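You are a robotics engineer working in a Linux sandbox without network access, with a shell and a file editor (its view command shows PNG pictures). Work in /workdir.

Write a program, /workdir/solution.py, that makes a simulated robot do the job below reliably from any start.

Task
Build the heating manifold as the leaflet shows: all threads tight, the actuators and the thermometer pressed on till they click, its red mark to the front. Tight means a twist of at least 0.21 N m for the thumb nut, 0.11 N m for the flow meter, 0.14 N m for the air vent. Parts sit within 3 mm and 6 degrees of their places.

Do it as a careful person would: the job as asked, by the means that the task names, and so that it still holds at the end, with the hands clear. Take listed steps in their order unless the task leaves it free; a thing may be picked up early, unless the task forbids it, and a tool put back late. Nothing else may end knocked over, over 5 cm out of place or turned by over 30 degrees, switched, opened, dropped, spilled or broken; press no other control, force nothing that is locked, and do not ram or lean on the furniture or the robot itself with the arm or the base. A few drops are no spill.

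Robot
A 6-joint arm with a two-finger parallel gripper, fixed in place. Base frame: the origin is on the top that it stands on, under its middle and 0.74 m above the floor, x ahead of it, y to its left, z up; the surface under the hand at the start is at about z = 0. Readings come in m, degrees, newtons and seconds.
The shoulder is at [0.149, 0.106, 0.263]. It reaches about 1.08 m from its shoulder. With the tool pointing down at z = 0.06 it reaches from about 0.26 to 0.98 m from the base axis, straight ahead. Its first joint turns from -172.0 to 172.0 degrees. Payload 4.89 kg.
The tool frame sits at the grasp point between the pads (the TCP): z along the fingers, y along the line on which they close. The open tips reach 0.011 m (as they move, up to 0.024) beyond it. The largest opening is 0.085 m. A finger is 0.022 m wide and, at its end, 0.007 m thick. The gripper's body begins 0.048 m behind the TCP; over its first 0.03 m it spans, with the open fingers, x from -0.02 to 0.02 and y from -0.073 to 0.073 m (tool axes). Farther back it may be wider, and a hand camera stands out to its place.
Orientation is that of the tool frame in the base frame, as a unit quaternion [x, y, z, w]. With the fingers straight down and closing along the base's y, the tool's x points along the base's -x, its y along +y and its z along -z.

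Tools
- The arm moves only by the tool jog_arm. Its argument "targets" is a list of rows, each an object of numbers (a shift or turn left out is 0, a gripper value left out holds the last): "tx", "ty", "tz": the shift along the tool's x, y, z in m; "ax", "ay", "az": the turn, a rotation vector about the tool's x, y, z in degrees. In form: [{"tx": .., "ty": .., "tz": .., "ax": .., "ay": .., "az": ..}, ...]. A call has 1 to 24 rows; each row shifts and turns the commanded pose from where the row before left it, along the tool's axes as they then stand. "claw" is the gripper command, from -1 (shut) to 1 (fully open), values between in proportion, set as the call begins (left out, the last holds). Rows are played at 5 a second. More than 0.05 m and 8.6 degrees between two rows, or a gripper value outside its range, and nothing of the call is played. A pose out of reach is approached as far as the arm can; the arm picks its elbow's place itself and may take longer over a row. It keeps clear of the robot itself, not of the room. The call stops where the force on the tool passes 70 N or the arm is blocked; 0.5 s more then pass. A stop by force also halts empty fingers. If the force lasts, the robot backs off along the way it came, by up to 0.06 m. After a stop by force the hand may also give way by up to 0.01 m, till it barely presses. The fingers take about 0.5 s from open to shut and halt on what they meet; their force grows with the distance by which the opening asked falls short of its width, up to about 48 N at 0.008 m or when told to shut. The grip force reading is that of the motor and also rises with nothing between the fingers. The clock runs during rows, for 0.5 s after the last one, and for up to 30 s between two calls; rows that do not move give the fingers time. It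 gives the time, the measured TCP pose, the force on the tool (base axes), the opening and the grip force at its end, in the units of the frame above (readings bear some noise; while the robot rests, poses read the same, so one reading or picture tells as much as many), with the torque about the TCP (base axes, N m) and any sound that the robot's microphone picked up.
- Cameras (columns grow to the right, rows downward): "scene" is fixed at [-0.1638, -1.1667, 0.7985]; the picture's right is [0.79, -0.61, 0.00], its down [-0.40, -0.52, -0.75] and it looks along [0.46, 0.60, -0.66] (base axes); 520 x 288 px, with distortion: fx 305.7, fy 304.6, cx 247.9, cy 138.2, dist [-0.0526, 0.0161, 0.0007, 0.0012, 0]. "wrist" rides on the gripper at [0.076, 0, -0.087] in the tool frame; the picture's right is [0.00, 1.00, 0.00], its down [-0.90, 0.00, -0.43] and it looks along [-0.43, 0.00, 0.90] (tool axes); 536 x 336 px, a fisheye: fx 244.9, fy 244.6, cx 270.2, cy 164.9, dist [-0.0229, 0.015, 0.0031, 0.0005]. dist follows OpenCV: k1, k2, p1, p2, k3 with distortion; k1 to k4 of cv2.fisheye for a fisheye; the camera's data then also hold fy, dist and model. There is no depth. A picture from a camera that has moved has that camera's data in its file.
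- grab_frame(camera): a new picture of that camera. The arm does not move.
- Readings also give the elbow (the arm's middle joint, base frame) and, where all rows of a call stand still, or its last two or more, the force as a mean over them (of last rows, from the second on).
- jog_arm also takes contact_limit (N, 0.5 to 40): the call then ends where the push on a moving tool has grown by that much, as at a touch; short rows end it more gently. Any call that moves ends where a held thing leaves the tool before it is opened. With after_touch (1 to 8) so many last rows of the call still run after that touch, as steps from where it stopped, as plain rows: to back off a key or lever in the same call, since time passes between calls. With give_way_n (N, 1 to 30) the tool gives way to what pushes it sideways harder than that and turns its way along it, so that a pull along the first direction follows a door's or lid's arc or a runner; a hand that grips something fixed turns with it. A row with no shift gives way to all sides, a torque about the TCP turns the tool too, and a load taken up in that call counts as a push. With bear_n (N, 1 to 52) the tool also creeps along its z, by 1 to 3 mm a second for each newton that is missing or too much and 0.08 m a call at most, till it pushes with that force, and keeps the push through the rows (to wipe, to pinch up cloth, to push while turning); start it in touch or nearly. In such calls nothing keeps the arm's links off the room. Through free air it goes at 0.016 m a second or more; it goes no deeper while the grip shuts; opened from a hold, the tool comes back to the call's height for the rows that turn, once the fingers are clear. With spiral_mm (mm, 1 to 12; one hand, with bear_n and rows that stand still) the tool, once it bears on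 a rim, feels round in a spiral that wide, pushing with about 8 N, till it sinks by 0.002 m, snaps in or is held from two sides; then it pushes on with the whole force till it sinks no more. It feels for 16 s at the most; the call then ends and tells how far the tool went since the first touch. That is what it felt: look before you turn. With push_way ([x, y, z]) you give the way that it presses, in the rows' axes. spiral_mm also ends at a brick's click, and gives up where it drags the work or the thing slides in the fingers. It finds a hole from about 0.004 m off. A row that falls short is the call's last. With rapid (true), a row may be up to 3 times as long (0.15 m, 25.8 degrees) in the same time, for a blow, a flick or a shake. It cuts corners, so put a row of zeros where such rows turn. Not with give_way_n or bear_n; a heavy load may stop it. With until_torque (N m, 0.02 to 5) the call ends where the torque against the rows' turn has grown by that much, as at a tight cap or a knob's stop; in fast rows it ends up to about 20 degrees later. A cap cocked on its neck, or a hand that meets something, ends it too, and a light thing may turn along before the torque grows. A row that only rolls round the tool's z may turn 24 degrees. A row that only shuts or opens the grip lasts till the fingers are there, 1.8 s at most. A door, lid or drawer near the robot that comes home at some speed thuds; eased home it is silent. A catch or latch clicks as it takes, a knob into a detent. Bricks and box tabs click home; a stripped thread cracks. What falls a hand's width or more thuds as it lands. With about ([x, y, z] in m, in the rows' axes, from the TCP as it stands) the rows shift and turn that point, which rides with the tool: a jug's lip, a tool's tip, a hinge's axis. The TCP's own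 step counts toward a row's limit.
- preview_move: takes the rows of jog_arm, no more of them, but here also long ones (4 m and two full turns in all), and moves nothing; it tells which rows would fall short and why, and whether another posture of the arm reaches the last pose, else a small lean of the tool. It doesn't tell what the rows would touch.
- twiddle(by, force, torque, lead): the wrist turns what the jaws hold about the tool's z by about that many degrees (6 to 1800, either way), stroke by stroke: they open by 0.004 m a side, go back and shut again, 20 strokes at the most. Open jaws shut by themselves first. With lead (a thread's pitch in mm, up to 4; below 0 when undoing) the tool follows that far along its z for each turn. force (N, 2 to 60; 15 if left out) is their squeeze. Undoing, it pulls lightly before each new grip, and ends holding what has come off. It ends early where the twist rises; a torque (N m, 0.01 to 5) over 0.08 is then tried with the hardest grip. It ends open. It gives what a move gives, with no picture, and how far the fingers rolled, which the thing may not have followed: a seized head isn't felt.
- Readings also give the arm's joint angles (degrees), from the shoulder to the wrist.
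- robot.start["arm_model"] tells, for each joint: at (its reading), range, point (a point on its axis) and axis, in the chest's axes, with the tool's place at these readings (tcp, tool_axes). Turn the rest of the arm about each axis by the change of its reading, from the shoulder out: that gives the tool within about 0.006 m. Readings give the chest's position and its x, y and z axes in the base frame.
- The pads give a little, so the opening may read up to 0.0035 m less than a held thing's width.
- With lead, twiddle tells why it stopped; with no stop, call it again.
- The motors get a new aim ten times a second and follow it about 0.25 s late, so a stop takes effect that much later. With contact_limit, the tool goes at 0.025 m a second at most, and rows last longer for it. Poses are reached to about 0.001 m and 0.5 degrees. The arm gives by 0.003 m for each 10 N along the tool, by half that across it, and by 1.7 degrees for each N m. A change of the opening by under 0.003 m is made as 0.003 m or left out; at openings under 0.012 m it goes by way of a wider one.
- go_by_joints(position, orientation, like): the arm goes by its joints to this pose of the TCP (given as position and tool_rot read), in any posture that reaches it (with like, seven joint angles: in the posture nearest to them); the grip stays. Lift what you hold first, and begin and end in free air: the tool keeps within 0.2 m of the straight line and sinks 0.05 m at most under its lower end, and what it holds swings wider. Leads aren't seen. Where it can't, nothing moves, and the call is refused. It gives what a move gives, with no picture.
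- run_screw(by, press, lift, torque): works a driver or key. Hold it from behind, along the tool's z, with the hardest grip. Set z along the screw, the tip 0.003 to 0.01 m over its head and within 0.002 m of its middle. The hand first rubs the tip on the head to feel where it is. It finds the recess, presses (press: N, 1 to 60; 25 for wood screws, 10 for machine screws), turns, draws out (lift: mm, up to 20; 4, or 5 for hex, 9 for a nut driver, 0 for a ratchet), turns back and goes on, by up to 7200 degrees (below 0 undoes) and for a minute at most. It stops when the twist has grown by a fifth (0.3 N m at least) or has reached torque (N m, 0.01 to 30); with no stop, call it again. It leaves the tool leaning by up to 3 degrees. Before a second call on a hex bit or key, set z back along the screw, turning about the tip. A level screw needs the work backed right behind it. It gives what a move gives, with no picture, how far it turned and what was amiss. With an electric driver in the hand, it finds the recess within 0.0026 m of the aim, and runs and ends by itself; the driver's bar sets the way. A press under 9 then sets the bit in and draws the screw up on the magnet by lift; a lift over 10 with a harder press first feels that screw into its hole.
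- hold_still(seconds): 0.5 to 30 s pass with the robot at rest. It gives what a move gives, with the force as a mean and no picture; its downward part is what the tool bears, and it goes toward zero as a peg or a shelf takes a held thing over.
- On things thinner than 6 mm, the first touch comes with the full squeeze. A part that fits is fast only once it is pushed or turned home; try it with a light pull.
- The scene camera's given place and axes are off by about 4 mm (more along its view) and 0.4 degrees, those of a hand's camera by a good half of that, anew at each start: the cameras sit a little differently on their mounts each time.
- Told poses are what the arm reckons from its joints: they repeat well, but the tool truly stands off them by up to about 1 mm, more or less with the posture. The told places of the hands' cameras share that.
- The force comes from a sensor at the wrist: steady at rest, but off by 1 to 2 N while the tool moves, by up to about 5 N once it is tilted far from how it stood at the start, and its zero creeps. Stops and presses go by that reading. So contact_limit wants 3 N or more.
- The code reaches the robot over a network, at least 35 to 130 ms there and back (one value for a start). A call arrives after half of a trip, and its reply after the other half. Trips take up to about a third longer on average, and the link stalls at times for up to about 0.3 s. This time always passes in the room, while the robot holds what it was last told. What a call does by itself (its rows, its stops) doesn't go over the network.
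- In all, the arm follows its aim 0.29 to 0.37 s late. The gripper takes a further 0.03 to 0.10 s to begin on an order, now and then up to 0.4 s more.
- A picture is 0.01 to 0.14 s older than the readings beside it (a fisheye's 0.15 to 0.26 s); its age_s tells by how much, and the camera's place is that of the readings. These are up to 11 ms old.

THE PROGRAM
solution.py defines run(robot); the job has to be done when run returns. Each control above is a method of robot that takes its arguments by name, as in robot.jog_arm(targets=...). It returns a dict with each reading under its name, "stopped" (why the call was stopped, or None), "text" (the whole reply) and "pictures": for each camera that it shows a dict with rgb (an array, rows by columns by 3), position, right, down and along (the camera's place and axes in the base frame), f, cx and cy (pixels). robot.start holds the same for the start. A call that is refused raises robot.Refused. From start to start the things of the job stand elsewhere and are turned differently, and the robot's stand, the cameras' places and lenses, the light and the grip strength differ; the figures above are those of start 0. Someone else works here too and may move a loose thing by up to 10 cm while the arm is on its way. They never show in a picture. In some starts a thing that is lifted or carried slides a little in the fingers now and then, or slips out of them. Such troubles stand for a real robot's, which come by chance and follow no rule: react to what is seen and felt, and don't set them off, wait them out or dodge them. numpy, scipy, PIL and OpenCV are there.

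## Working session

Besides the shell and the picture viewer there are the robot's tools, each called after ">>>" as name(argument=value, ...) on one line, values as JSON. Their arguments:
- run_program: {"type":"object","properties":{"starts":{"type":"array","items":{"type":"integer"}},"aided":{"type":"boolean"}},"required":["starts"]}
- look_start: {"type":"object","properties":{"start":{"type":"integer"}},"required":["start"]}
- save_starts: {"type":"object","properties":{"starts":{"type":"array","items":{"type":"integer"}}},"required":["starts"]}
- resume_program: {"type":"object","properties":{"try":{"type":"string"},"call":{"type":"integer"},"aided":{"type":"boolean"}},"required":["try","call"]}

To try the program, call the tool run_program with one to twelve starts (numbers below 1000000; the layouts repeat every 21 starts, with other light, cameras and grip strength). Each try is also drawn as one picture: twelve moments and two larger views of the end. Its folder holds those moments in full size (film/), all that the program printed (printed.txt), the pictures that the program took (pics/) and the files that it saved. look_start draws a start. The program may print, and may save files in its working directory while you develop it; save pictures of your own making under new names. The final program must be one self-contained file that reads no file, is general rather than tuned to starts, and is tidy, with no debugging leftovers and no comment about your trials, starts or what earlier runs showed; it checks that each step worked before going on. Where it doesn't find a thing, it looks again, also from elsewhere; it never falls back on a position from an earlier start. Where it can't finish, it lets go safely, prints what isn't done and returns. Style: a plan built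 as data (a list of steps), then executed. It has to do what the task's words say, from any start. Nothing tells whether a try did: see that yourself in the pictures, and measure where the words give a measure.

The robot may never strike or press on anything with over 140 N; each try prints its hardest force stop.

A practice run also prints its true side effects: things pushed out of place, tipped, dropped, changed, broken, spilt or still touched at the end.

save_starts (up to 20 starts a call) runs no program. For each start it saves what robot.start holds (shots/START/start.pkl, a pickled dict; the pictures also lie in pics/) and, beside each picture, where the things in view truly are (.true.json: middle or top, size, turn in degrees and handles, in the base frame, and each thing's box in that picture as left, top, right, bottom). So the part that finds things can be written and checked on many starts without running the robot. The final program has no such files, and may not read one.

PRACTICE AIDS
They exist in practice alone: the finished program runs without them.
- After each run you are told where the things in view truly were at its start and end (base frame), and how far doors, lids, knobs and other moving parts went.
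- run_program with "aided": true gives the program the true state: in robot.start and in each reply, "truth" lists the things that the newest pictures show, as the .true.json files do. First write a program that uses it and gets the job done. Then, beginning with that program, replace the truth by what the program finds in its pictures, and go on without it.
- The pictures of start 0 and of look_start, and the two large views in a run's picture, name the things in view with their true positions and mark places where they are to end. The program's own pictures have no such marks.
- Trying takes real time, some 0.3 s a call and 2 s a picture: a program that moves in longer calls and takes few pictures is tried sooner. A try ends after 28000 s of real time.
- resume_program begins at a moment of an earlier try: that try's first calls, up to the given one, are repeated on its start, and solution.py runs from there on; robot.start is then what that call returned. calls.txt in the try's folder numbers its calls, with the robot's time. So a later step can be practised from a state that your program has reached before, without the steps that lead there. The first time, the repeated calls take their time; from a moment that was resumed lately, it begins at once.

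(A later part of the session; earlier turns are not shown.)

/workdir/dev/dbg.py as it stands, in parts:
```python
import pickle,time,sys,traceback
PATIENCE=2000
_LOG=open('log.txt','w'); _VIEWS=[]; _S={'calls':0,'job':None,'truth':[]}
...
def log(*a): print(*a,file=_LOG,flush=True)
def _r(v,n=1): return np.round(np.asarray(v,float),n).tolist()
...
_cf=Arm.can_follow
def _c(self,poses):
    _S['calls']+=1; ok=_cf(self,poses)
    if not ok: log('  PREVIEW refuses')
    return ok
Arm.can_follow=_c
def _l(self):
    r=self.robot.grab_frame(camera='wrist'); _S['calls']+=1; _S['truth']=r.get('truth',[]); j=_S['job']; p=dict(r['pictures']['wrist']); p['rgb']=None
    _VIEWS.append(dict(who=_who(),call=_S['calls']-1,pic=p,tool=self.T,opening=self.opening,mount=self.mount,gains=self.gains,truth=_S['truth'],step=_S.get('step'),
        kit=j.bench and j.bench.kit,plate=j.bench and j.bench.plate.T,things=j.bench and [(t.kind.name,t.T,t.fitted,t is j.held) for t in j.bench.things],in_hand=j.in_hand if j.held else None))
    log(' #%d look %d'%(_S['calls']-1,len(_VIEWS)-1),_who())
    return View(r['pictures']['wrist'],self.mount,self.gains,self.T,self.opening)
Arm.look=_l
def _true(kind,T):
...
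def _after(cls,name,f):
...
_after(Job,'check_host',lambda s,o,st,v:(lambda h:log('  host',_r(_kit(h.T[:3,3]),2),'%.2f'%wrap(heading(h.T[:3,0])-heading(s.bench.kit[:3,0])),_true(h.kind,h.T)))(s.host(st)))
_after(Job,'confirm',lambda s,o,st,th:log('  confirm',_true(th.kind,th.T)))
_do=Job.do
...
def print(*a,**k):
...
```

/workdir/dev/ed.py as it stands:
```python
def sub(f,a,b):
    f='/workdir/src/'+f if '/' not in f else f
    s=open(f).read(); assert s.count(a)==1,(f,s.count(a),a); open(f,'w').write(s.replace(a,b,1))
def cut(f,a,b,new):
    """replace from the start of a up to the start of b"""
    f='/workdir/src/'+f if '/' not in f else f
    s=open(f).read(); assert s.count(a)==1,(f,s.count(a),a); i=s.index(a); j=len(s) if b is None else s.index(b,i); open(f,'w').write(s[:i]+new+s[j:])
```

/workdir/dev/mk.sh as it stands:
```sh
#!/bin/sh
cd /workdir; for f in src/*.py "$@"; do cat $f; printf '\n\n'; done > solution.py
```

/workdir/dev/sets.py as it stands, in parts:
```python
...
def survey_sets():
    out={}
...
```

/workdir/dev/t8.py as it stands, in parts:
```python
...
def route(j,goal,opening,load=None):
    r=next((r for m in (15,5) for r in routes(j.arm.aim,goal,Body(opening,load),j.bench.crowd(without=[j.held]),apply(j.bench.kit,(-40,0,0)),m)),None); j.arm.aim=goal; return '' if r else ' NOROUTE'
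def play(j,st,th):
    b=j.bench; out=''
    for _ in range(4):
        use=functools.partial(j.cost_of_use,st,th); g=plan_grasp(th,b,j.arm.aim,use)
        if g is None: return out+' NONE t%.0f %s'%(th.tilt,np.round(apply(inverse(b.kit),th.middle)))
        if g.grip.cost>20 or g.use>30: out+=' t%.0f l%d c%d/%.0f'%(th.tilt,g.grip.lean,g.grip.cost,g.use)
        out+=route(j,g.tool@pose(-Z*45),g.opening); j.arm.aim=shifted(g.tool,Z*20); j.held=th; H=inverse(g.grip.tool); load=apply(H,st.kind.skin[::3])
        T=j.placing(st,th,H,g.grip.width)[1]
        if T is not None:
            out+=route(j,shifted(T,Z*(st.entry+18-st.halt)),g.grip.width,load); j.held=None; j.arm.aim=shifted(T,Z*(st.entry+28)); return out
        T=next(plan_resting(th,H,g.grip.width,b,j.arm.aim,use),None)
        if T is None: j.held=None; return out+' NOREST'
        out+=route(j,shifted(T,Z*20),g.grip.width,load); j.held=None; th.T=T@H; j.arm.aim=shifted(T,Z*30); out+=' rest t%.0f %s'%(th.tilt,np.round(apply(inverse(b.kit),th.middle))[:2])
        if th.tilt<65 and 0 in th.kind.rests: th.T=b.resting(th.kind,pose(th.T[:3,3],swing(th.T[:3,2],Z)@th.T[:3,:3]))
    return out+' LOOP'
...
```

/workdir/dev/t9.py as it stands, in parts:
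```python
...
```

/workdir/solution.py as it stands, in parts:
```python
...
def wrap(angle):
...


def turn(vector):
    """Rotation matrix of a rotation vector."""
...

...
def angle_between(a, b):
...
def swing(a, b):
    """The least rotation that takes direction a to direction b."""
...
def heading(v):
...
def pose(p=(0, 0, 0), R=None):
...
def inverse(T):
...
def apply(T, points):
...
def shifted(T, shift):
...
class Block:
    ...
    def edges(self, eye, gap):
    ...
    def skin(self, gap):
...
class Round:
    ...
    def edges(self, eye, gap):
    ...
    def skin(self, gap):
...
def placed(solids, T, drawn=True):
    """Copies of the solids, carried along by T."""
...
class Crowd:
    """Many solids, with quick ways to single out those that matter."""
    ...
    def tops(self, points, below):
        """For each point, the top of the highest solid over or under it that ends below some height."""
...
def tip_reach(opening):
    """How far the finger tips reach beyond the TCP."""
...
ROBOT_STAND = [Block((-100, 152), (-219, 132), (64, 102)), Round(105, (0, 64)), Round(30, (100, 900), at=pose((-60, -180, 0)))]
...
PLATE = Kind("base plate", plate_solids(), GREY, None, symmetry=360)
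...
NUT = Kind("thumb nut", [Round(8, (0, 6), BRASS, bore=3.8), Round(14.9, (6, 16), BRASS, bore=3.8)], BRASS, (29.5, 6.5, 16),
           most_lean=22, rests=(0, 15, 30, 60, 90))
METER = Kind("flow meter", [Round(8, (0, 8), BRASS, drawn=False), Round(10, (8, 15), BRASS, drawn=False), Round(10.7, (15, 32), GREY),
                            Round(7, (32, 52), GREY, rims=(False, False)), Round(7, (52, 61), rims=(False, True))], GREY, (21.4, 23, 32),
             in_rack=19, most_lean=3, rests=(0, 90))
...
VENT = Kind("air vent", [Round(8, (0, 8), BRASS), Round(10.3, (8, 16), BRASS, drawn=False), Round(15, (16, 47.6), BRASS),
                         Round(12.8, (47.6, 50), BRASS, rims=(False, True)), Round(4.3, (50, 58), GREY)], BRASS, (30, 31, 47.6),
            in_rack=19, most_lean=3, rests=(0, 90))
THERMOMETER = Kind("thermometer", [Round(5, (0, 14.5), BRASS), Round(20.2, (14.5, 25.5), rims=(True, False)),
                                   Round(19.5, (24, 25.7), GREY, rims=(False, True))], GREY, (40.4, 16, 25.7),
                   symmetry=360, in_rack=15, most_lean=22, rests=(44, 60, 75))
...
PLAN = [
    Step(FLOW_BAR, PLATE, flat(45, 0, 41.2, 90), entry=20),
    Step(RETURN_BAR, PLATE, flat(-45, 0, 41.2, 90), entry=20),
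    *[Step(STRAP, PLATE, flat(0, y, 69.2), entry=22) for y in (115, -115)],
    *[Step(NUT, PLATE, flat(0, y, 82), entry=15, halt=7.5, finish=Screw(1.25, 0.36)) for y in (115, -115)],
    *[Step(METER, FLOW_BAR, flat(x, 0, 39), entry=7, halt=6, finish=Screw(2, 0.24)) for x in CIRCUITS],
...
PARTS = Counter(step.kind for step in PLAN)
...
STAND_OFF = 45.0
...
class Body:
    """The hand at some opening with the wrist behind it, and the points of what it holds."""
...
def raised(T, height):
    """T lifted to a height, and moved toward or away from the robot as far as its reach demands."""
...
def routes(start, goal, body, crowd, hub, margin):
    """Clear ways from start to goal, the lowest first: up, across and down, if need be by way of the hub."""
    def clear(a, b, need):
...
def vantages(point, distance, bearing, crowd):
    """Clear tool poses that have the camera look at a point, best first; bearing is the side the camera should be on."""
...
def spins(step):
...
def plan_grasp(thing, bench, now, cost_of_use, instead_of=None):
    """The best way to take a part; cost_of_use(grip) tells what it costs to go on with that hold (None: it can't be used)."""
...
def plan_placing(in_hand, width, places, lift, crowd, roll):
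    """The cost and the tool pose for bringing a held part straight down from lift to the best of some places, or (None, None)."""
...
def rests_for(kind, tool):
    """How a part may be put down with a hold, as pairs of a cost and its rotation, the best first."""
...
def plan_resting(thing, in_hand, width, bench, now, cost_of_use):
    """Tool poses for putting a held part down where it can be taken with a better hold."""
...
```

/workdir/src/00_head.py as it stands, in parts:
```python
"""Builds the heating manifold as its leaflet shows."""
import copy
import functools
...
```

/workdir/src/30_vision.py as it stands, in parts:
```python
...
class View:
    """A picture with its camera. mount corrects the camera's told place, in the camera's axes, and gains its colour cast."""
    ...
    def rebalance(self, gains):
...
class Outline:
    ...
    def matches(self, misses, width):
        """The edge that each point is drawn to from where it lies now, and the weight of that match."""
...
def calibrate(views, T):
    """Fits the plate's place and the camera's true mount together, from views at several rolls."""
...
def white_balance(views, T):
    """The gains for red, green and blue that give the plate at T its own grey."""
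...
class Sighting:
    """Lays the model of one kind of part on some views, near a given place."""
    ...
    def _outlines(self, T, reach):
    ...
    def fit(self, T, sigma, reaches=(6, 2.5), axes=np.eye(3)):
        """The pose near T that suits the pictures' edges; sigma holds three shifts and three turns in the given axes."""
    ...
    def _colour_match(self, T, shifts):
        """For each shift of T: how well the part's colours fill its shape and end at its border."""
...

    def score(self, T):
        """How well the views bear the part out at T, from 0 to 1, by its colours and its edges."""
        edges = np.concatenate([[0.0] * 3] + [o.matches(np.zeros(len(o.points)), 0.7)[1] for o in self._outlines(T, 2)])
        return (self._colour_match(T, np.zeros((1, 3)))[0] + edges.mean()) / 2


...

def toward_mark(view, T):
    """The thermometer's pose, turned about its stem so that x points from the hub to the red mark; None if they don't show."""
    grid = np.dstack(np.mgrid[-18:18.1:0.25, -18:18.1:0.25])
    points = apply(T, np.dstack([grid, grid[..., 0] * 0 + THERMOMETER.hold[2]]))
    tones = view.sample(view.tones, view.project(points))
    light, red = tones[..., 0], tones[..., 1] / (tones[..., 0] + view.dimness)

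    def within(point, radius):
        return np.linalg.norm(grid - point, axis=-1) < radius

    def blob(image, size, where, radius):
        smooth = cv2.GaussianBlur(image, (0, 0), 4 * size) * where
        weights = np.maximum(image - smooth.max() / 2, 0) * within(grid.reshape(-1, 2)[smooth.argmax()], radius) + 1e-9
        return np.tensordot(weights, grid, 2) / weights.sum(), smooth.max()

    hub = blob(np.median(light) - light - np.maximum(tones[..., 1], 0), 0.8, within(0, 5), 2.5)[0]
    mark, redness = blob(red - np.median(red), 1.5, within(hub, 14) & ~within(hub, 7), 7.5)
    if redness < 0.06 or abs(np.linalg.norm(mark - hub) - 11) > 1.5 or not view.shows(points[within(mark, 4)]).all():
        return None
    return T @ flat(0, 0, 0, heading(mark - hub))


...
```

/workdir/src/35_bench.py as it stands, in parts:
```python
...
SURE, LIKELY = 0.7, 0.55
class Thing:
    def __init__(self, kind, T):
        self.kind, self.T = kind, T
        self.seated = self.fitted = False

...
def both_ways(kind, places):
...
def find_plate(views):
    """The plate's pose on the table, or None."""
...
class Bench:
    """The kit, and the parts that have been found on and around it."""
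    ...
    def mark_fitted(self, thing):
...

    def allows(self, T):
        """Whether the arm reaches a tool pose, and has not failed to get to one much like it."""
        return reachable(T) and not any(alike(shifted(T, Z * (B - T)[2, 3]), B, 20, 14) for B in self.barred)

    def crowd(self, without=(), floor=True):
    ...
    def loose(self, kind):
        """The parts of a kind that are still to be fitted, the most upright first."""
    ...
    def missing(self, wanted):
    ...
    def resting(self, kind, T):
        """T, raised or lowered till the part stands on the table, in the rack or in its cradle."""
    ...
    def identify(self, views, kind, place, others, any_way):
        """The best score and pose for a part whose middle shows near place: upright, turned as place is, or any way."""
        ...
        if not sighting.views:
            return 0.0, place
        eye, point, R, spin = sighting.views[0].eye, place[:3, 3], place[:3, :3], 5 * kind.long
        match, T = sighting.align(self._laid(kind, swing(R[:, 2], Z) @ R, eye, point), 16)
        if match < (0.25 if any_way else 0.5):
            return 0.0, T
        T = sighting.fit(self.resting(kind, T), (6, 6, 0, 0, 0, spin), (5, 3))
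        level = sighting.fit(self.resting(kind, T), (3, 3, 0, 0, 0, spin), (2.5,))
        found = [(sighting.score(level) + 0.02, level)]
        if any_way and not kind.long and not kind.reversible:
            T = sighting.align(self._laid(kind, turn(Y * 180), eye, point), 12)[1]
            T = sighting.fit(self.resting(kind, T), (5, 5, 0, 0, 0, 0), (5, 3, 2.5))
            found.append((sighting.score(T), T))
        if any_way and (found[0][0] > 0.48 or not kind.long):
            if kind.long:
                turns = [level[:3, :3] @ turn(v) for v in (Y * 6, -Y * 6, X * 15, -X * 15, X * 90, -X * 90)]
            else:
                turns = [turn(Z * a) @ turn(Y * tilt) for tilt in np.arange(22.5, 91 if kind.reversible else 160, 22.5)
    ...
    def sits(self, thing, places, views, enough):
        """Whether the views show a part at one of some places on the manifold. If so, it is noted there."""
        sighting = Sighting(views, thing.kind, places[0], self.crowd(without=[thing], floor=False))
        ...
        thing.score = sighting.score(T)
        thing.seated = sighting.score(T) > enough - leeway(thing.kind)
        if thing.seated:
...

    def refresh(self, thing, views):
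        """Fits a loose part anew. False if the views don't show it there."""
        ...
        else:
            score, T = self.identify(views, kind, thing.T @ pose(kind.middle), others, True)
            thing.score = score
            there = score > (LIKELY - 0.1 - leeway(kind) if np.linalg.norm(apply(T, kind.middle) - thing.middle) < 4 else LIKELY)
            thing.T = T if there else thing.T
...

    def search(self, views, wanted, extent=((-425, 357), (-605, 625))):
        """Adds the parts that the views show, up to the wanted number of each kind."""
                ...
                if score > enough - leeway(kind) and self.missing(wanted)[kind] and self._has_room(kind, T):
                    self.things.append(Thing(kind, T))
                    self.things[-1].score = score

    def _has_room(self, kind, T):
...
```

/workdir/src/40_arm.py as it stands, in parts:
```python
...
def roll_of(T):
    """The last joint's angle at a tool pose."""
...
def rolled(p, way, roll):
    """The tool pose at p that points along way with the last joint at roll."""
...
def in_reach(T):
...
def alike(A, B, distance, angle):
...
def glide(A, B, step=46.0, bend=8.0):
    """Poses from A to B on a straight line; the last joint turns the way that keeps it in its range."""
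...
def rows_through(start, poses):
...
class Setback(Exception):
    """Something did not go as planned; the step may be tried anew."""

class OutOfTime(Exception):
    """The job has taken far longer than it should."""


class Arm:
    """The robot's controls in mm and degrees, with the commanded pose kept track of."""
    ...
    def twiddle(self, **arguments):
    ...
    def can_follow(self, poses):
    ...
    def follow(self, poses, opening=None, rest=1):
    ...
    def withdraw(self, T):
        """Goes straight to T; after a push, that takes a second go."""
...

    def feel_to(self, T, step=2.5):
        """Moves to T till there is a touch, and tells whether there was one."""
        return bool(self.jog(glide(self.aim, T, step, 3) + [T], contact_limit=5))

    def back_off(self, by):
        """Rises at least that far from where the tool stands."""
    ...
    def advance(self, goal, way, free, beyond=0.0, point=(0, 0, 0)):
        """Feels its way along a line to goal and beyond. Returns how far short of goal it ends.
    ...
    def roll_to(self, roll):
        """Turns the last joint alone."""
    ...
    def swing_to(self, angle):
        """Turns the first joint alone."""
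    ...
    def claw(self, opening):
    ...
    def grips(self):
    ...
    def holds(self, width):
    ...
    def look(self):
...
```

View /workdir/v/s0.png

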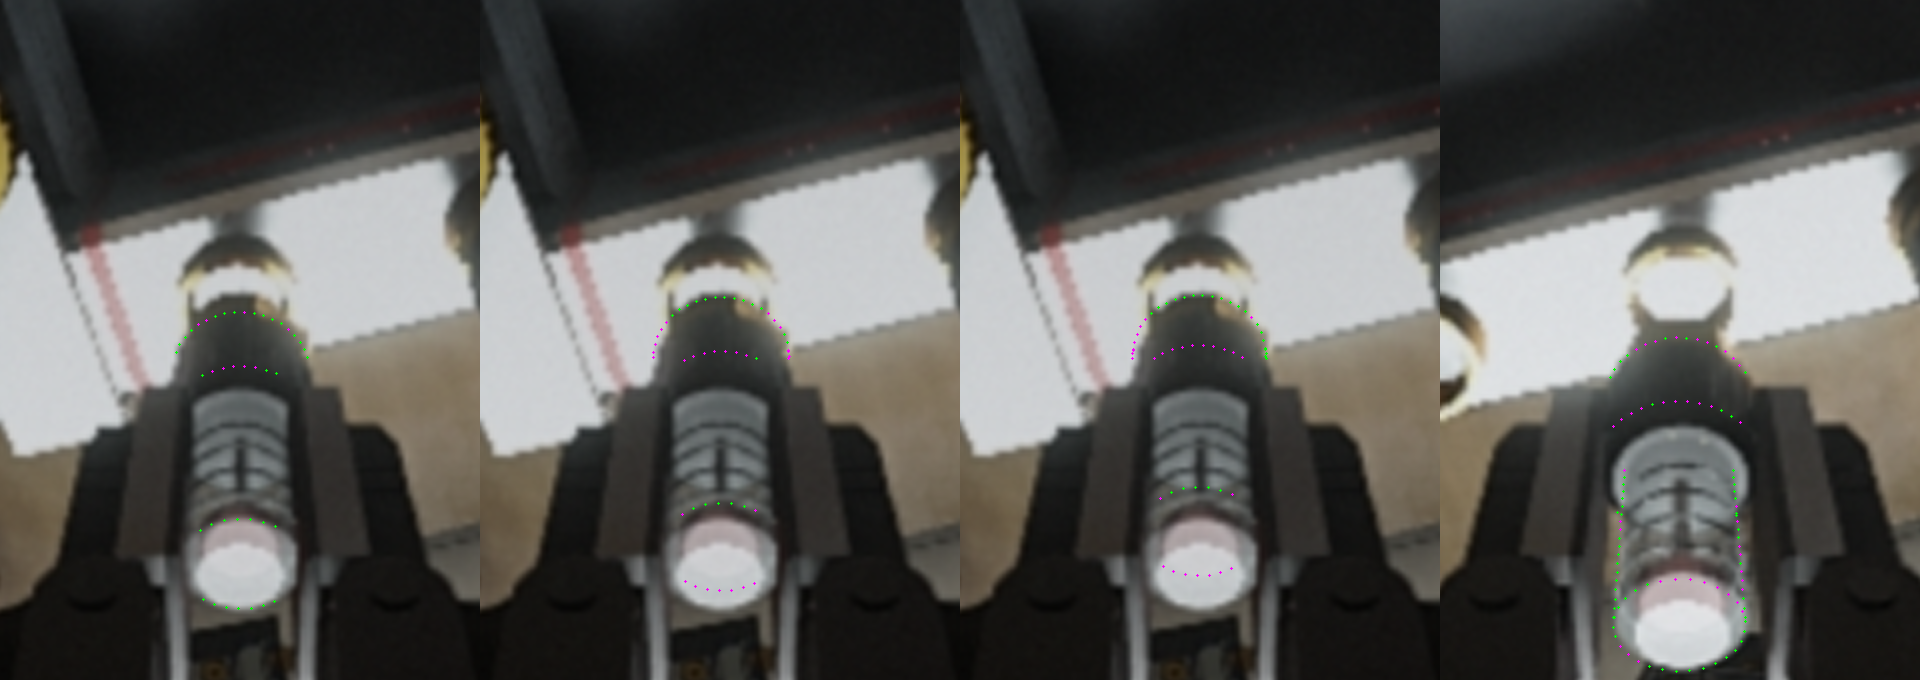

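```bash
cd /workdir/dev; cat > e.py <<'E'
from ed import *
sub('20_models.py','''        self.slide = high[2] - hold[1] if hold else 0
''','')
cut('30_vision.py','    def score(self, T):','def toward_mark','''    def edge_match(self, T):
        """How well the pictures show the part's edges at T, from 0 to 1."""
        return np.concatenate([[0.0] * 3] + [o.matches(np.zeros(len(o.points)), 0.7)[1] for o in self._outlines(T, 2)]).mean()

    def score(self, T):
        """How well the views bear the part out at T, from 0 to 1, by its colours and its edges."""
        return (self._colour_match(T, np.zeros((1, 3)))[0] + self.edge_match(T)) / 2


def fit_held(view, kind, T, tip):
    """The pose of a held part that was at T, but may have slid down or tipped about the finger tips."""
    sighting = Sighting([view], kind, T, Crowd(ROBOT_STAND))
    pivot, found = view.tool @ pose(Z * (tip - 4)), []
    for drop, by in itertools.product(range(0, 16, 3), (0, -6, 6, -14, 14)):
        start = shifted(pivot @ pose(R=turn(Y * by)) @ inverse(pivot) @ T, -Z * drop)
        fitted = sighting.fit(start, (1, 0.7, 1, 0.1, 0.7, 0.1), (4, 2.5), view.tool[:3, :3])
        found.append((sighting.edge_match(fitted) - 0.06 * (drop > 0) - 0.1 * (by != 0), fitted))
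    return max(found, key=lambda pair: pair[0])[1]


''')
E
python3 e.py; cat > ../src/60_job.py <<'E'
# ---------------------------------------------------------------- the job

LOOKOUTS = ((450, -300, 480), (300, -550, 480), (550, 50, 480), (400, 350, 480))
SURVEYS = ((90, ((0, 420), (0, 220), (-150, -20), (-150, -300), (70, -300))),
           (180, ((100, -450), (-200, -450), (-280, -150), (0, -120), (-250, 250), (100, 400))))
HOVER = 18.0
ATTEMPTS = 10


class Job:
    def __init__(self, robot):
        self.arm, self.bench = Arm(robot), None
        self.held, self.in_hand, self.width = None, None, None
        self.setbacks = Counter()

    # ---- getting about and looking around

    def travel(self, goal, opening=None):
        arm, bench = self.arm, self.bench
        body = Body(max(arm.opening, opening or 0), apply(self.in_hand, self.held.kind.skin[::3]) if self.held else None)
        for margin in (15, 5):
            ways = routes(arm.aim, goal, body, bench.crowd(without=[self.held]), apply(bench.kit, -40 * X), margin, 30 if self.held else 46)
            for poses in itertools.islice(ways, 0, 12, 3):
                if arm.can_follow(poses):
                    return arm.follow(poses, opening)
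        bench.barred.append(goal)
        raise NoWay("there is no clear way")

    def look_at(self, point, distance, bearing):
        """A view of a point in a list, which is empty if the camera can't get there."""
        for T in itertools.islice(vantages(point, distance, bearing, self.bench.crowd()), 4):
            with contextlib.suppress(NoWay):
                self.travel(T, 0)
                return [self.arm.look()]
        return []

    def look_around(self, point, distance):
        bearing = heading(self.arm.aim[:3, 0])
        return self.look_at(point, distance, bearing) + self.look_at(point, distance, bearing + 100)

    def find_kit(self):
        """Finds the plate from high up and measures it from close by. Returns the close views."""
        arm = self.arm
        arm.swing_to(max(arm.reply["joint angles"][0], -80))
        arm.follow(glide(arm.aim, raised(arm.aim, 400)), opening=0, rest=0)
        for lookout in LOOKOUTS:
            arm.follow(glide(arm.aim, rolled(np.array(lookout, float), -Z, 0)))
            rough = find_plate([arm.look()])
            if rough is None or not in_reach(rolled(apply(rough, Z * 340), -Z, 0)):
                continue
            arm.follow(glide(arm.aim, rolled(apply(rough, Z * 340), -Z, -45)))
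            kit = find_plate([arm.look()])
            if kit is not None and np.linalg.norm(kit[:3, 3] - rough[:3, 3]) < 40:
                break
        else:
            raise Setback("the base plate is nowhere to be seen")
        arm.follow(glide(arm.aim, rolled(apply(kit, Z * 150), -Z, -135)))
        views = [arm.look()]
        for roll in (-45, 45, 135):
            arm.roll_to(roll)
            views.append(arm.look())
        sighting = Sighting(views, PLATE, kit, Crowd(ROBOT_STAND), most=4)
        kit = max((sighting.fit(T, (8, 8, 0, 0, 0, 3), (10, 6, 3)) for T in both_ways(PLATE, [kit])), key=sighting.score)
        kit, arm.mount = calibrate(views, kit)
        arm.gains, self.bench = white_balance(views, kit), Bench(kit)
        for view in views:
            view.rebalance(arm.gains)
        return views

    def survey(self, wanted, views=()):
        """Looks over the table, and again from elsewhere, till the wanted parts are known."""
        bench = self.bench
        for bearing, spots in SURVEYS:
            views = list(views) + sum((self.look_at(apply(bench.kit, (x, y, 20)), 330, heading(bench.kit[:3, 0]) + bearing) for x, y in spots), [])
            bench.search(views, wanted)
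            if not bench.missing(wanted):
                return

    def find_again(self, step, thing, point, views):
        """Looks for a part on its seat and around a point. If it doesn't show, it is no longer counted as known."""
        bench = self.bench
        if not bench.sits(thing, self.stations(step), views, LIKELY):
            bench.things.remove(thing)
            x, y = apply(inverse(bench.kit), point)[:2]
            bench.search(views, {thing.kind: PARTS[thing.kind]}, ((x - 200, x + 200), (y - 200, y + 200)))

    # ---- taking and putting

    def placing(self, step, thing, in_hand, width, roll):
        """The cost and the tool pose for bringing a part to its halt with a given hold, or (None, None)."""
        if angle_between(in_hand[:3, 2], -Z) > step.kind.most_lean + (3 if self.held else 0):
            return None, None
        places = [shifted(self.seat(step), Z * step.halt) @ spin for spin in spins(step.kind.symmetry)]
        return plan_placing(thing, in_hand, width, places, step.entry - step.halt + HOVER, self.bench, -60 if isinstance(step.finish, Screw) else roll)

    def cost_of_use(self, step, thing, grip):
        """What it takes to go on with a hold: setting the part in place, or else putting it down to take it anew."""
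        cost = self.placing(step, thing, inverse(grip.tool), grip.width, 0)[0]
        return cost if cost is not None else next((cost for cost, _ in rests_for(thing.kind, grip.tool)), None)

    def approach(self, step, thing):
        """Brings the open hand before a part and makes sure of how that lies. Returns the grasp, or None if there is none."""
        arm, bench, views = self.arm, self.bench, []
        for _ in range(8):
            grasp = plan_grasp(thing, bench, arm.aim, functools.partial(self.cost_of_use, step, thing))
            before = grasp and grasp.tool @ pose(-Z * STAND_OFF)
            if len(views) < 2 and (grasp is None or views and thing.tilt > 10):
                views += self.look_at(thing.middle, 175, heading(arm.aim[:3, 0]) + 100 * len(views))
            elif grasp is None:
                return None
            elif views and alike(arm.aim, before, 10, 20):
                if not alike(arm.aim, before, 2, 2) or abs(arm.opening - grasp.opening) > 2:
                    arm.follow(glide(arm.aim, before), grasp.opening)
                return grasp
            else:
                with contextlib.suppress(NoWay):
                    self.travel(before, grasp.opening)
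                    views.append(arm.look())
            if views and not bench.refresh(thing, views):
                views = self.look_around(thing.middle, 260)
                if not bench.refresh(thing, views):
                    self.find_again(step, thing, thing.middle, views)
                    raise Setback("it isn't where it was")
        return None

    def take(self, thing, grasp):
        arm, self.width = self.arm, grasp.grip.width
        tips = apply(grasp.tool, Body(self.width).fingers)
        low = np.min(tips[:, 2] - self.bench.supports.tops(tips, tips[:, 2].min() + 2)) < 4
        short = arm.advance(grasp.tool, grasp.tool[:3, 2], 8, 3 * low)
        if short < 3:
            if low or short > 1:  # the tips reach farther as they close
                arm.back_off(2)
            arm.claw(self.width - thing.kind.squeeze)
        if not arm.holds(self.width):
            arm.claw(grasp.opening)
            arm.withdraw(grasp.tool @ pose(-Z * STAND_OFF))
            raise Missed("the fingers missed it")
        self.held, self.in_hand = thing, pose((inverse(arm.T) @ grasp.tool)[:3, 3] * (1, 0, 1)) @ inverse(grasp.grip.tool)
        lift = (grasp.lifted - grasp.tool)[:3, 3]
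        if thing.seated and arm.feel_to(shifted(arm.aim, lift), limit=12):
            self.let_go(30)
            raise Setback("it is stuck on its seat")
        elif not thing.seated:
            arm.follow([shifted(arm.aim, lift * share) for share in (0.2, 0.5, 1)], rest=0)
        thing.seated = False
        self.check_grip()

    def fetch(self, step):
        for thing in self.bench.loose(step.kind):
            grasp = self.approach(step, thing)
            if grasp is not None:
                return self.take(thing, grasp)
        raise Missed("there is none that the hand can get at")

    def let_go(self, lift):
        here = self.arm.T
        self.held.T, self.held = here @ self.in_hand, None
        self.arm.claw(self.width + 8)
        self.arm.withdraw(shifted(here, Z * lift))

    def put_down(self, step):
        """Puts the held part on a free place, as upright as may be."""
        thing = self.held
        places = plan_resting(thing, self.in_hand, self.width, self.bench, self.arm.aim, functools.partial(self.cost_of_use, step, thing))
        for T in itertools.islice(places, 4):
            with contextlib.suppress(NoWay):
                self.travel(shifted(T, Z * 20))
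                self.check_grip()
                self.arm.feel_to(shifted(T, -Z * 12))
                self.let_go(30)
                if thing.tilt < 65 and 0 in thing.kind.rests:
                    thing.T = self.bench.resting(thing.kind, pose(thing.T[:3, 3], swing(thing.T[:3, 2], Z) @ thing.T[:3, :3]))
                return
        raise Setback("there is no place to put it down")

    def check_grip(self):
        if not self.arm.grips():
            raise Setback("it slipped in the fingers")
        self.width = self.width if self.arm.holds(self.width) else self.arm.opening + 0.5

    def check_hold(self, view):
        """Corrects the part's pose in the hand from a picture."""
        self.check_grip()
        kind = self.held.kind
        T = fit_held(view, kind, view.tool @ self.in_hand, tip_reach(self.width))
        marked = toward_mark(view, T) if kind is THERMOMETER else None
        self.in_hand = inverse(view.tool) @ (T if marked is None else marked)

    def check_host(self, step, view):
        """Corrects the pose of what a part goes onto from a picture."""
        host, others = self.host(step), self.bench.crowd(without=[self.host(step), self.held], floor=False)
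        others = Crowd(others.solids + placed(self.held.kind.solids, view.tool @ self.in_hand))
        sighting = Sighting([view], host.kind, host.T, others)
        self.bench.move_manifold(sighting.fit(host.T, (1.5, 1.5, 0, 0, 0, 0.5), (4, 2.5)) @ inverse(host.T))

    def insert(self, step):
        """Brings the held part over its seat and down to its halt. False if that can't be done with this hold."""
        arm, depth = self.arm, step.entry - step.halt
        for looks in range(4):
            goal = self.placing(step, self.held, self.in_hand, self.width, roll_of(arm.aim))[1]
            if goal is None:
                return False
            hover = shifted(goal, Z * (depth + HOVER))
            if looks and alike(arm.aim, hover, 3, 5):
                break
            self.travel(hover)
            view = arm.look()
            self.check_hold(view)
            self.check_host(step, view)
        if arm.advance(goal, -Z, depth + 3.5, 4, self.in_hand[:3, 3]) > 3.5:
            arm.press(10, spiral_mm=3)
            arm.feel_to(shifted(arm.aim, Z * (goal[2, 3] - 4 - arm.aim[2, 3])))
        self.check_grip()
        if arm.T[2, 3] - goal[2, 3] > 3.5:
            arm.withdraw(shifted(arm.T, Z * (hover[2, 3] - arm.T[2, 3])))
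            raise Jammed("it doesn't go in")
        self.held.T, self.held.seated = goal @ self.in_hand, True
        return True

    # ---- making fast

    def reach_down(self, point, opening, roll):
        """Comes straight down till the finger tips are at a point. Returns how far above it a touch stopped them."""
        goal = rolled(point + Z * tip_reach(opening), -Z, roll)
        self.travel(shifted(goal, Z * 35), opening)
        return self.arm.advance(goal, -Z, 14)

    def screw(self, step, thing):
        arm, (width, low, _) = self.arm, thing.kind.hold
        if self.held:
            tips = apply(inverse(self.in_hand), Z * tip_reach(self.width))
            if angle_between(self.in_hand[:3, 2], -Z) > 4 or np.linalg.norm(tips[:2]) > 2 or tips[2] > low + 3:
                self.let_go(35)
        if not self.held and self.reach_down(apply(thing.T, Z * (low + 1)), width + 10, -60) > 3:
            arm.withdraw(shifted(arm.T, Z * 35))
            raise Loose("the fingers met something")
        self.held = None
        for _ in range(math.ceil(step.halt / step.finish.lead / 2.5) + 1):
            text = arm.twiddle(by=900, force=15, torque=step.finish.torque, lead=step.finish.lead)["text"]
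            if "stopped" in text:
                break
        arm.claw(width + 10)
        arm.withdraw(shifted(arm.T, Z * 50))
        if "rose to the torque" not in text:
            raise Loose("it doesn't come tight")

    def press(self, step, thing):
        arm = self.arm
        if self.held:
            arm.press(20)
            self.let_go(45)
        if "snap" not in arm.sounds:
            self.reach_down(apply(self.seat(step), Z * thing.kind.skin[:, 2].max()), 0, roll_of(arm.aim))
            above = shifted(arm.T, Z * 35)
            for force in step.finish.forces:
                if "snap" not in arm.sounds:
                    arm.press(force)
            arm.withdraw(above)
        if "snap" not in arm.sounds:
            raise Loose("it doesn't click")

    def confirm(self, step, thing):
        """Makes sure by eye that a part is on its seat."""
        home = min((self.seat(step) @ spin for spin in spins(step.kind.symmetry)), key=lambda T: -T[:3, 0] @ thing.T[:3, 0])
        bench, point = self.bench, home[:3, 3]
        if not (bench.sits(thing, [home], [self.arm.look()], LIKELY - 0.05) or bench.sits(thing, [home], self.look_around(point, 220), LIKELY - 0.1)):
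            raise Setback("it isn't on its seat")
        thing.T = thing.T if step.kind.long else home
        bench.mark_fitted(thing)

    # ---- the steps

    def host(self, step):
        return next(thing for thing in [self.bench.plate] + self.bench.things if thing.kind is step.host)

    def seat(self, step):
        return self.host(step).T @ step.seat

    def stations(self, step):
        """Poses of a part on its way from its halt to its seat."""
        return [shifted(self.seat(step), Z * height) for height in np.linspace(step.halt, 0, math.ceil(step.halt / 3) + 1)]

    def attempt(self, step):
        """One go at a step. False if the part had to be put down first."""
        if not self.held and not self.bench.loose(step.kind):
            self.survey({step.kind: PARTS[step.kind]})
        thing = self.held or next(iter(self.bench.loose(step.kind)), None)
        if thing is None:
            raise Missed("it is nowhere to be seen")
        if not thing.seated or self.due(Loose) or step.kind is THERMOMETER and not self.setbacks[Loose]:
            if not self.held:
                self.fetch(step)
            thing = self.held
            if self.due(Jammed) or not self.insert(step):
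                self.put_down(step)
                return False
        if isinstance(step.finish, Screw):
            self.screw(step, thing)
        elif isinstance(step.finish, Press):
            self.press(step, thing)
        elif self.held:
            self.let_go(step.entry + HOVER + 10)
        self.confirm(step, thing)
        return True

    def due(self, trouble):
        """Whether a trouble has come twice since it was last seen to, so that another way is called for."""
        twice = self.setbacks[trouble] >= 2
        if twice:
            del self.setbacks[trouble]
        return twice

    def recover(self, step):
        """Takes stock after a setback."""
        arm, bench = self.arm, self.bench
        if self.held:
            arm.follow([arm.aim] * 3)
            if arm.grips():
                return self.check_grip()
            thing, self.held = self.held, None
            point = apply(arm.T @ self.in_hand, thing.kind.middle) * (1, 1, 0)
            arm.claw(self.width + 6)
            arm.withdraw(shifted(arm.T, Z * 25))
            self.find_again(step, thing, point, self.look_around(point, 290))
        elif self.due(Missed):
            bench.things = [thing for thing in bench.things if thing.fitted or thing.seated]
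            self.survey(PARTS)
        for thing in bench.loose(step.kind):
            if thing.seated and self.setbacks[Loose]:
                self.find_again(step, thing, thing.middle, self.look_around(thing.middle, 220))

    def do(self, step):
        """Tries a step till it is done."""
        self.setbacks.clear()
        self.arm.sounds, self.bench.barred, upset = "", [], False
        for _ in range(ATTEMPTS):
            try:
                if upset:
                    self.recover(step)
                upset = False
                if self.attempt(step):
                    return
            except Setback as setback:
                print(f"{step.kind.name}: {setback}")
                self.setbacks[type(setback)] += 1
                upset = True
        raise Setback(f"the {step.kind.name} could not be fitted")

    def stand_clear(self, step):
        """Sets down what is held and lifts the hand away."""
        arm = self.arm
        with contextlib.suppress(Setback):
            if self.held:
                self.put_down(step)
        with contextlib.suppress(Setback):
            if self.held:
                arm.feel_to(shifted(arm.aim, -Z * arm.aim[2, 3]), step=5)
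                self.let_go(30)
        with contextlib.suppress(Setback):
            arm.follow(glide(arm.aim, shifted(arm.aim, Z * 40)))
            arm.follow(glide(arm.aim, raised(arm.aim, 260)))


def run(robot):
    job, left = Job(robot), list(PLAN)
    try:
        job.survey(PARTS, job.find_kit())
        while left:
            job.do(left[0])
            left.pop(0)
    except (Setback, OutOfTime, robot.Refused) as trouble:
        print(f"Stopped: {trouble}. Not fitted:", ", ".join(step.kind.name for step in left))
    job.stand_clear(left[0] if left else None)
E
cat > e.py <<'E'
from ed import *
sub('00_head.py','import copy','import contextlib\nimport copy')
sub('40_arm.py','class OutOfTime','''class NoWay(Setback):
    """The arm can't get to a pose."""


class Missed(Setback):
    """A part could not be taken."""


class Jammed(Setback):
    """A part does not go down onto its seat."""


class Loose(Setback):
    """A part on its seat could not be made fast."""


class OutOfTime''')
sub('40_arm.py','def feel_to(self, T, step=2.5):','def feel_to(self, T, step=2.5, limit=5):')
sub('40_arm.py','contact_limit=5))','contact_limit=limit))')
sub('35_bench.py','    def allows(','''    def move_manifold(self, change):
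        for thing in [self.plate] + self.things:
            if thing.fitted or thing is self.plate:
                thing.T = change @ thing.T

    def allows(''')
sub('60_job.py','''            raise Setback("it isn't on its seat")''','''            thing.seated = True
            raise Loose("it isn't on its seat")''')
sub('/workdir/dev/dbg.py',"""    _S['calls']+=1; ok=_cf(self,poses)
    if not ok: log('  PREVIEW refuses')
    return ok""","""    _S['calls']+=1; some = [poses[k] for k in np.unique(np.linspace(0, len(poses) - 1, 24).round().astype(int))]
    t=self.robot.preview_move(targets=rows_through(self.aim, some))["text"]
    if "fall short" in t: log('  PREVIEW',_r(poses[-1][:3,3],0),_r(poses[-1][:3,2],2),re.sub(r'(\\d+, )+','..',t)[:130])
    return "fall short" not in t""")
sub('/workdir/dev/dbg.py','import pickle,','import re,pickle,')
sub('/workdir/dev/dbg.py',"_after(Job,'confirm',lambda s,o,st,th:log('  confirm',_true(th.kind,th.T)))","""def _mark(s,th):
    if th.kind is not THERMOMETER: return ''
    M=toward_mark(_S['view'],th.T); m='mark %s'%(M if M is None else '%.1f'%wrap(180+heading(M[:3,0])-heading(s.bench.plate.T[:3,0]))); print(m); return m
_after(Job,'confirm',lambda s,o,st,th:log('  confirm %.2f'%th.score,_true(th.kind,th.T),_mark(s,th)))
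_after(Bench,'sits',lambda s,o,th,*a:o or log('  sits no %.2f'%th.score))""")
sub('/workdir/dev/dbg.py',"    return View(r['pictures']['wrist'],self.mount,self.gains,self.T,self.opening)","    _S['view']=View(r['pictures']['wrist'],self.mount,self.gains,self.T,self.opening); return _S['view']")
sub('/workdir/dev/dbg.py',"PATIENCE=2000","PATIENCE=2400")
sub('/workdir/dev/t8.py',"apply(j.bench.kit,(-40,0,0)),m))","apply(j.bench.kit,(-40,0,0)),m,40))")
sub('/workdir/dev/t8.py',"j.placing(st,th,H,g.grip.width)[1]","j.placing(st,th,H,g.grip.width,roll_of(j.arm.aim))[1]")
sub('/workdir/dev/t8.py',"j.arm.aim=shifted(g.tool,Z*20)","j.arm.aim=g.lifted")
E
python3 e.py; cd ..; dev/mk.sh dev/dbg.py; python3 -m pyflakes solution.py 2>&1 | head; cd dev; export OMP_NUM_THREADS=1 OPENBLAS_NUM_THREADS=1; (python3 t8.py 0 1 2 3 4 6 7 > /tmp/o1 2>&1 &  python3 t8.py 9 11 15 17 18 19 > /tmp/o2 2>&1; wait); cat /tmp/o1 /tmp/o2; python3 t9.py 015_start5 015_start7 015_start9 s18 s19
```

```text
python3.13: No module named pyflakes
0 3 s clamp  t0 l20 c26/2 | thumb  t19 l40 c40/72 rest t0 [  0. 250.]
1 4 s clamp  t0 l30 c30/2 | clamp  t10 l0 c22/2 | lock r t90 l75 c81/93 rest t15 [-225. -100.]
2 3 s clamp  t0 l30 c30/1
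3 4 s clamp  t0 l20 c26/2 | lock r t90 l75 c75/93 rest t15 [-225.  -75.] | adapte t0 l30 c45/69 rest t0 [-225.  -75.]
4 3 s clamp  t0 l20 c26/2 | thumb  t68 l75 c108/93 rest t30 [  0. 250.]
6 2 s clamp  t0 l20 c26/2 | adapte t28 l40 c40/72 rest t0 [-225.  -50.]
7 2 s clamp  t0 l20 c26/2 | valve  t0 l30 c30/0
9 4 s clamp  t7 l0 c22/2 | lock r t87 l120 c120/159 rest t90 [-225.    0.] t90 l30 c45/4
11 3 s clamp  t0 l30 c30/1 | clamp  t7 l0 c22/2 | thumb  t60 l40 c40/72 rest t0 [225. 325.]
15 2 s clamp  t7 l40 c46/2 | lock r t86 l60 c60/3
17 3 s clamp  t0 l20 c26/2 | thumb  t0 l20 c35/0 | lock r t87 l105 c105/154 rest t90 [-225.  -50.] t90 l60 c60/3
18 3 s clamp  t0 l20 c26/2 | clamp  t6 l0 c22/2 | lock r t88 l40 c40/1 | lock r t87 l90 c120/150 rest t90 [-225.    0.] t90 l50 c50/0
19 3 s clamp  t5 l30 c48/2 | thumb  t90 l75 c81/93 rest t15 [  0. 250.]
015_start5 19s 19 ['air vent']
    flowb 0.60 retur 0.67 clamp 0.70 thumb 0.65 flowm 0.71 lockr 0.74 airve 1.00 therm 0.74 adapt 0.70 valve 0.61  || 
015_start7 7s 20 []
    flowb 0.62 retur 0.69 clamp 0.79 thumb 0.74 flowm 0.74 lockr 0.80 airve 0.71 therm 0.78 adapt 0.71 valve 0.71  || 
015_start9 17s 20 []
    flowb 0.66 retur 0.60 clamp 0.83 thumb 0.69 flowm 0.67 lockr 0.73 airve 0.73 therm 0.60 adapt 0.69 valve 0.78  || 
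s18 13s 20 []
    flowb 0.64 retur 0.66 clamp 0.79 thumb 0.79 flowm 0.69 lockr 0.60 airve 0.72 therm 0.76 adapt 0.72 valve 0.75  || 
s19 12s 20 []
    flowb 0.65 retur 0.69 clamp 0.80 thumb 0.64 flowm 0.73 lockr 0.80 airve 0.71 therm 0.79 adapt 0.74 valve 0.76  || 
```

```bash
cd /workdir/dev; cat > e.py <<'E'
from ed import *
sub('60_job.py','''        if not self.held and self.reach_down(apply(thing.T, Z * (low + 1)), width + 10, -60) > 3:''','''        risen = np.clip((thing.T - self.seat(step))[2, 3], 0, step.halt)
        if not self.held and self.reach_down(apply(self.seat(step), Z * (risen + low + 1)), width + 10, -60) > 3:''')
E
python3 e.py; cat > a.py <<'E'
from sets import *
S=survey_sets(); f,K,T=S['015_start5']; V=f(); b=Bench(K)
old=Bench.identify
def ident(s,views,kind,place,o,aw):
    r=old(s,views,kind,place,o,aw)
    p=apply(inverse(K),place[:3,3])
    if kind is VENT and (aw or np.hypot(p[0]-60,p[1]+195)<30): print(aw,p.round(),'%.2f'%r[0],apply(inverse(K),apply(r[1],kind.middle)).round(),round(angle_between(r[1][:3,2],Z)))
    return r
Bench.identify=ident; b.search(V,WANT)
print([(t.kind.name[:5],apply(inverse(K),t.middle).round().tolist(),round(t.score,2)) for t in b.things if t.kind in(NUT,METER,THERMOMETER)])
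E
python3 a.py
```

```text
False [  59. -197.   45.] 0.64 [  60. -196.   48.] 0
True [  59. -197.   45.] 0.64 [  60. -196.   48.] 0
True [ 179. -249.   20.] 0.35 [ 180. -248.   25.] 129
True [ 175. -293.   20.] 0.00 [ 168. -285.   41.] 0
True [-109.  343.   20.] 0.00 [-73. 358.  76.] 0
True [123. 227.  20.] 0.51 [114. 247.  74.] 48
True [-113.  227.   20.] 0.25 [-79. 236.  41.] 180
True [  60. -196.   48.] 0.65 [  60. -196.   48.] 0
[('flow ', [-120.0, -195.0, 50.0], np.float64(0.74)), ('therm', [120.0, -195.0, 28.0], np.float64(0.74)), ('flow ', [-0.0, -195.0, 50.0], np.float64(0.72)), ('flow ', [-60.0, -195.0, 50.0], np.float64(0.71)), ('thumb', [183.0, -248.0, 14.0], np.float64(0.68)), ('thumb', [58.0, -196.0, 35.0], np.float64(0.65))]
```

```bash
cd /workdir/dev; cat > e.py <<'E'
from ed import *
sub('35_bench.py','''        found = [(sighting.score(level) + 0.02, level)]
''','''        in_rack = kind.in_rack and abs(level[2, 3] - kind.in_rack) < 0.1
        found = [(sighting.score(level) + (0.08 if in_rack else 0.02), level)]
''')
sub('35_bench.py','''    def __init__(self, kind, T):
        self.kind, self.T = kind, T
''','''    """A part at the pose T. score tells how well the pictures bore that out."""

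    def __init__(self, kind, T, score=1.0):
        self.kind, self.T, self.score = kind, T, score
''')
sub('35_bench.py','''                    self.things.append(Thing(kind, T))
                    self.things[-1].score = score
''','''                    self.things.append(Thing(kind, T, score))
''')
sub('35_bench.py','''        thing.seated = sighting.score(T) > enough''','''        thing.seated = thing.score > enough''')
sub('35_bench.py','''            score, T = self.identify(views, kind, thing.T @ pose(kind.middle), others, True)
            thing.score = score
            there = score > (''','''            thing.score, T = self.identify(views, kind, thing.T @ pose(kind.middle), others, True)
            there = thing.score > (''')
sub('60_job.py','''        for bearing, spots in SURVEYS:
''','''        for bearing, spots in SURVEYS:
            bench.things = [thing for thing in bench.things if thing.seated or thing.kind not in wanted or thing.score > SURE]
''')
E
python3 e.py; export OMP_NUM_THREADS=1 OPENBLAS_NUM_THREADS=1; python3 t9.py 015_start5 015_start9 s11 s9; cd ..; dev/mk.sh dev/dbg.py
```

```text
015_start5 14s 20 []
    flowb 0.60 retur 0.67 clamp 0.70 thumb 0.63 flowm 0.74 lockr 0.74 airve 0.70 therm 0.80 adapt 0.70 valve 0.61  || 
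015_start9 18s 20 []
    flowb 0.66 retur 0.60 clamp 0.83 thumb 0.69 flowm 0.73 lockr 0.73 airve 0.79 therm 0.66 adapt 0.69 valve 0.78  || 
s11 13s 20 []
    flowb 0.67 retur 0.69 clamp 0.82 thumb 0.79 flowm 0.73 lockr 0.83 airve 0.82 therm 0.85 adapt 0.79 valve 0.76  || 
s9 11s 20 []
    flowb 0.68 retur 0.69 clamp 0.84 thumb 0.80 flowm 0.77 lockr 0.71 airve 0.81 therm 0.79 adapt 0.74 valve 0.85  || 
```

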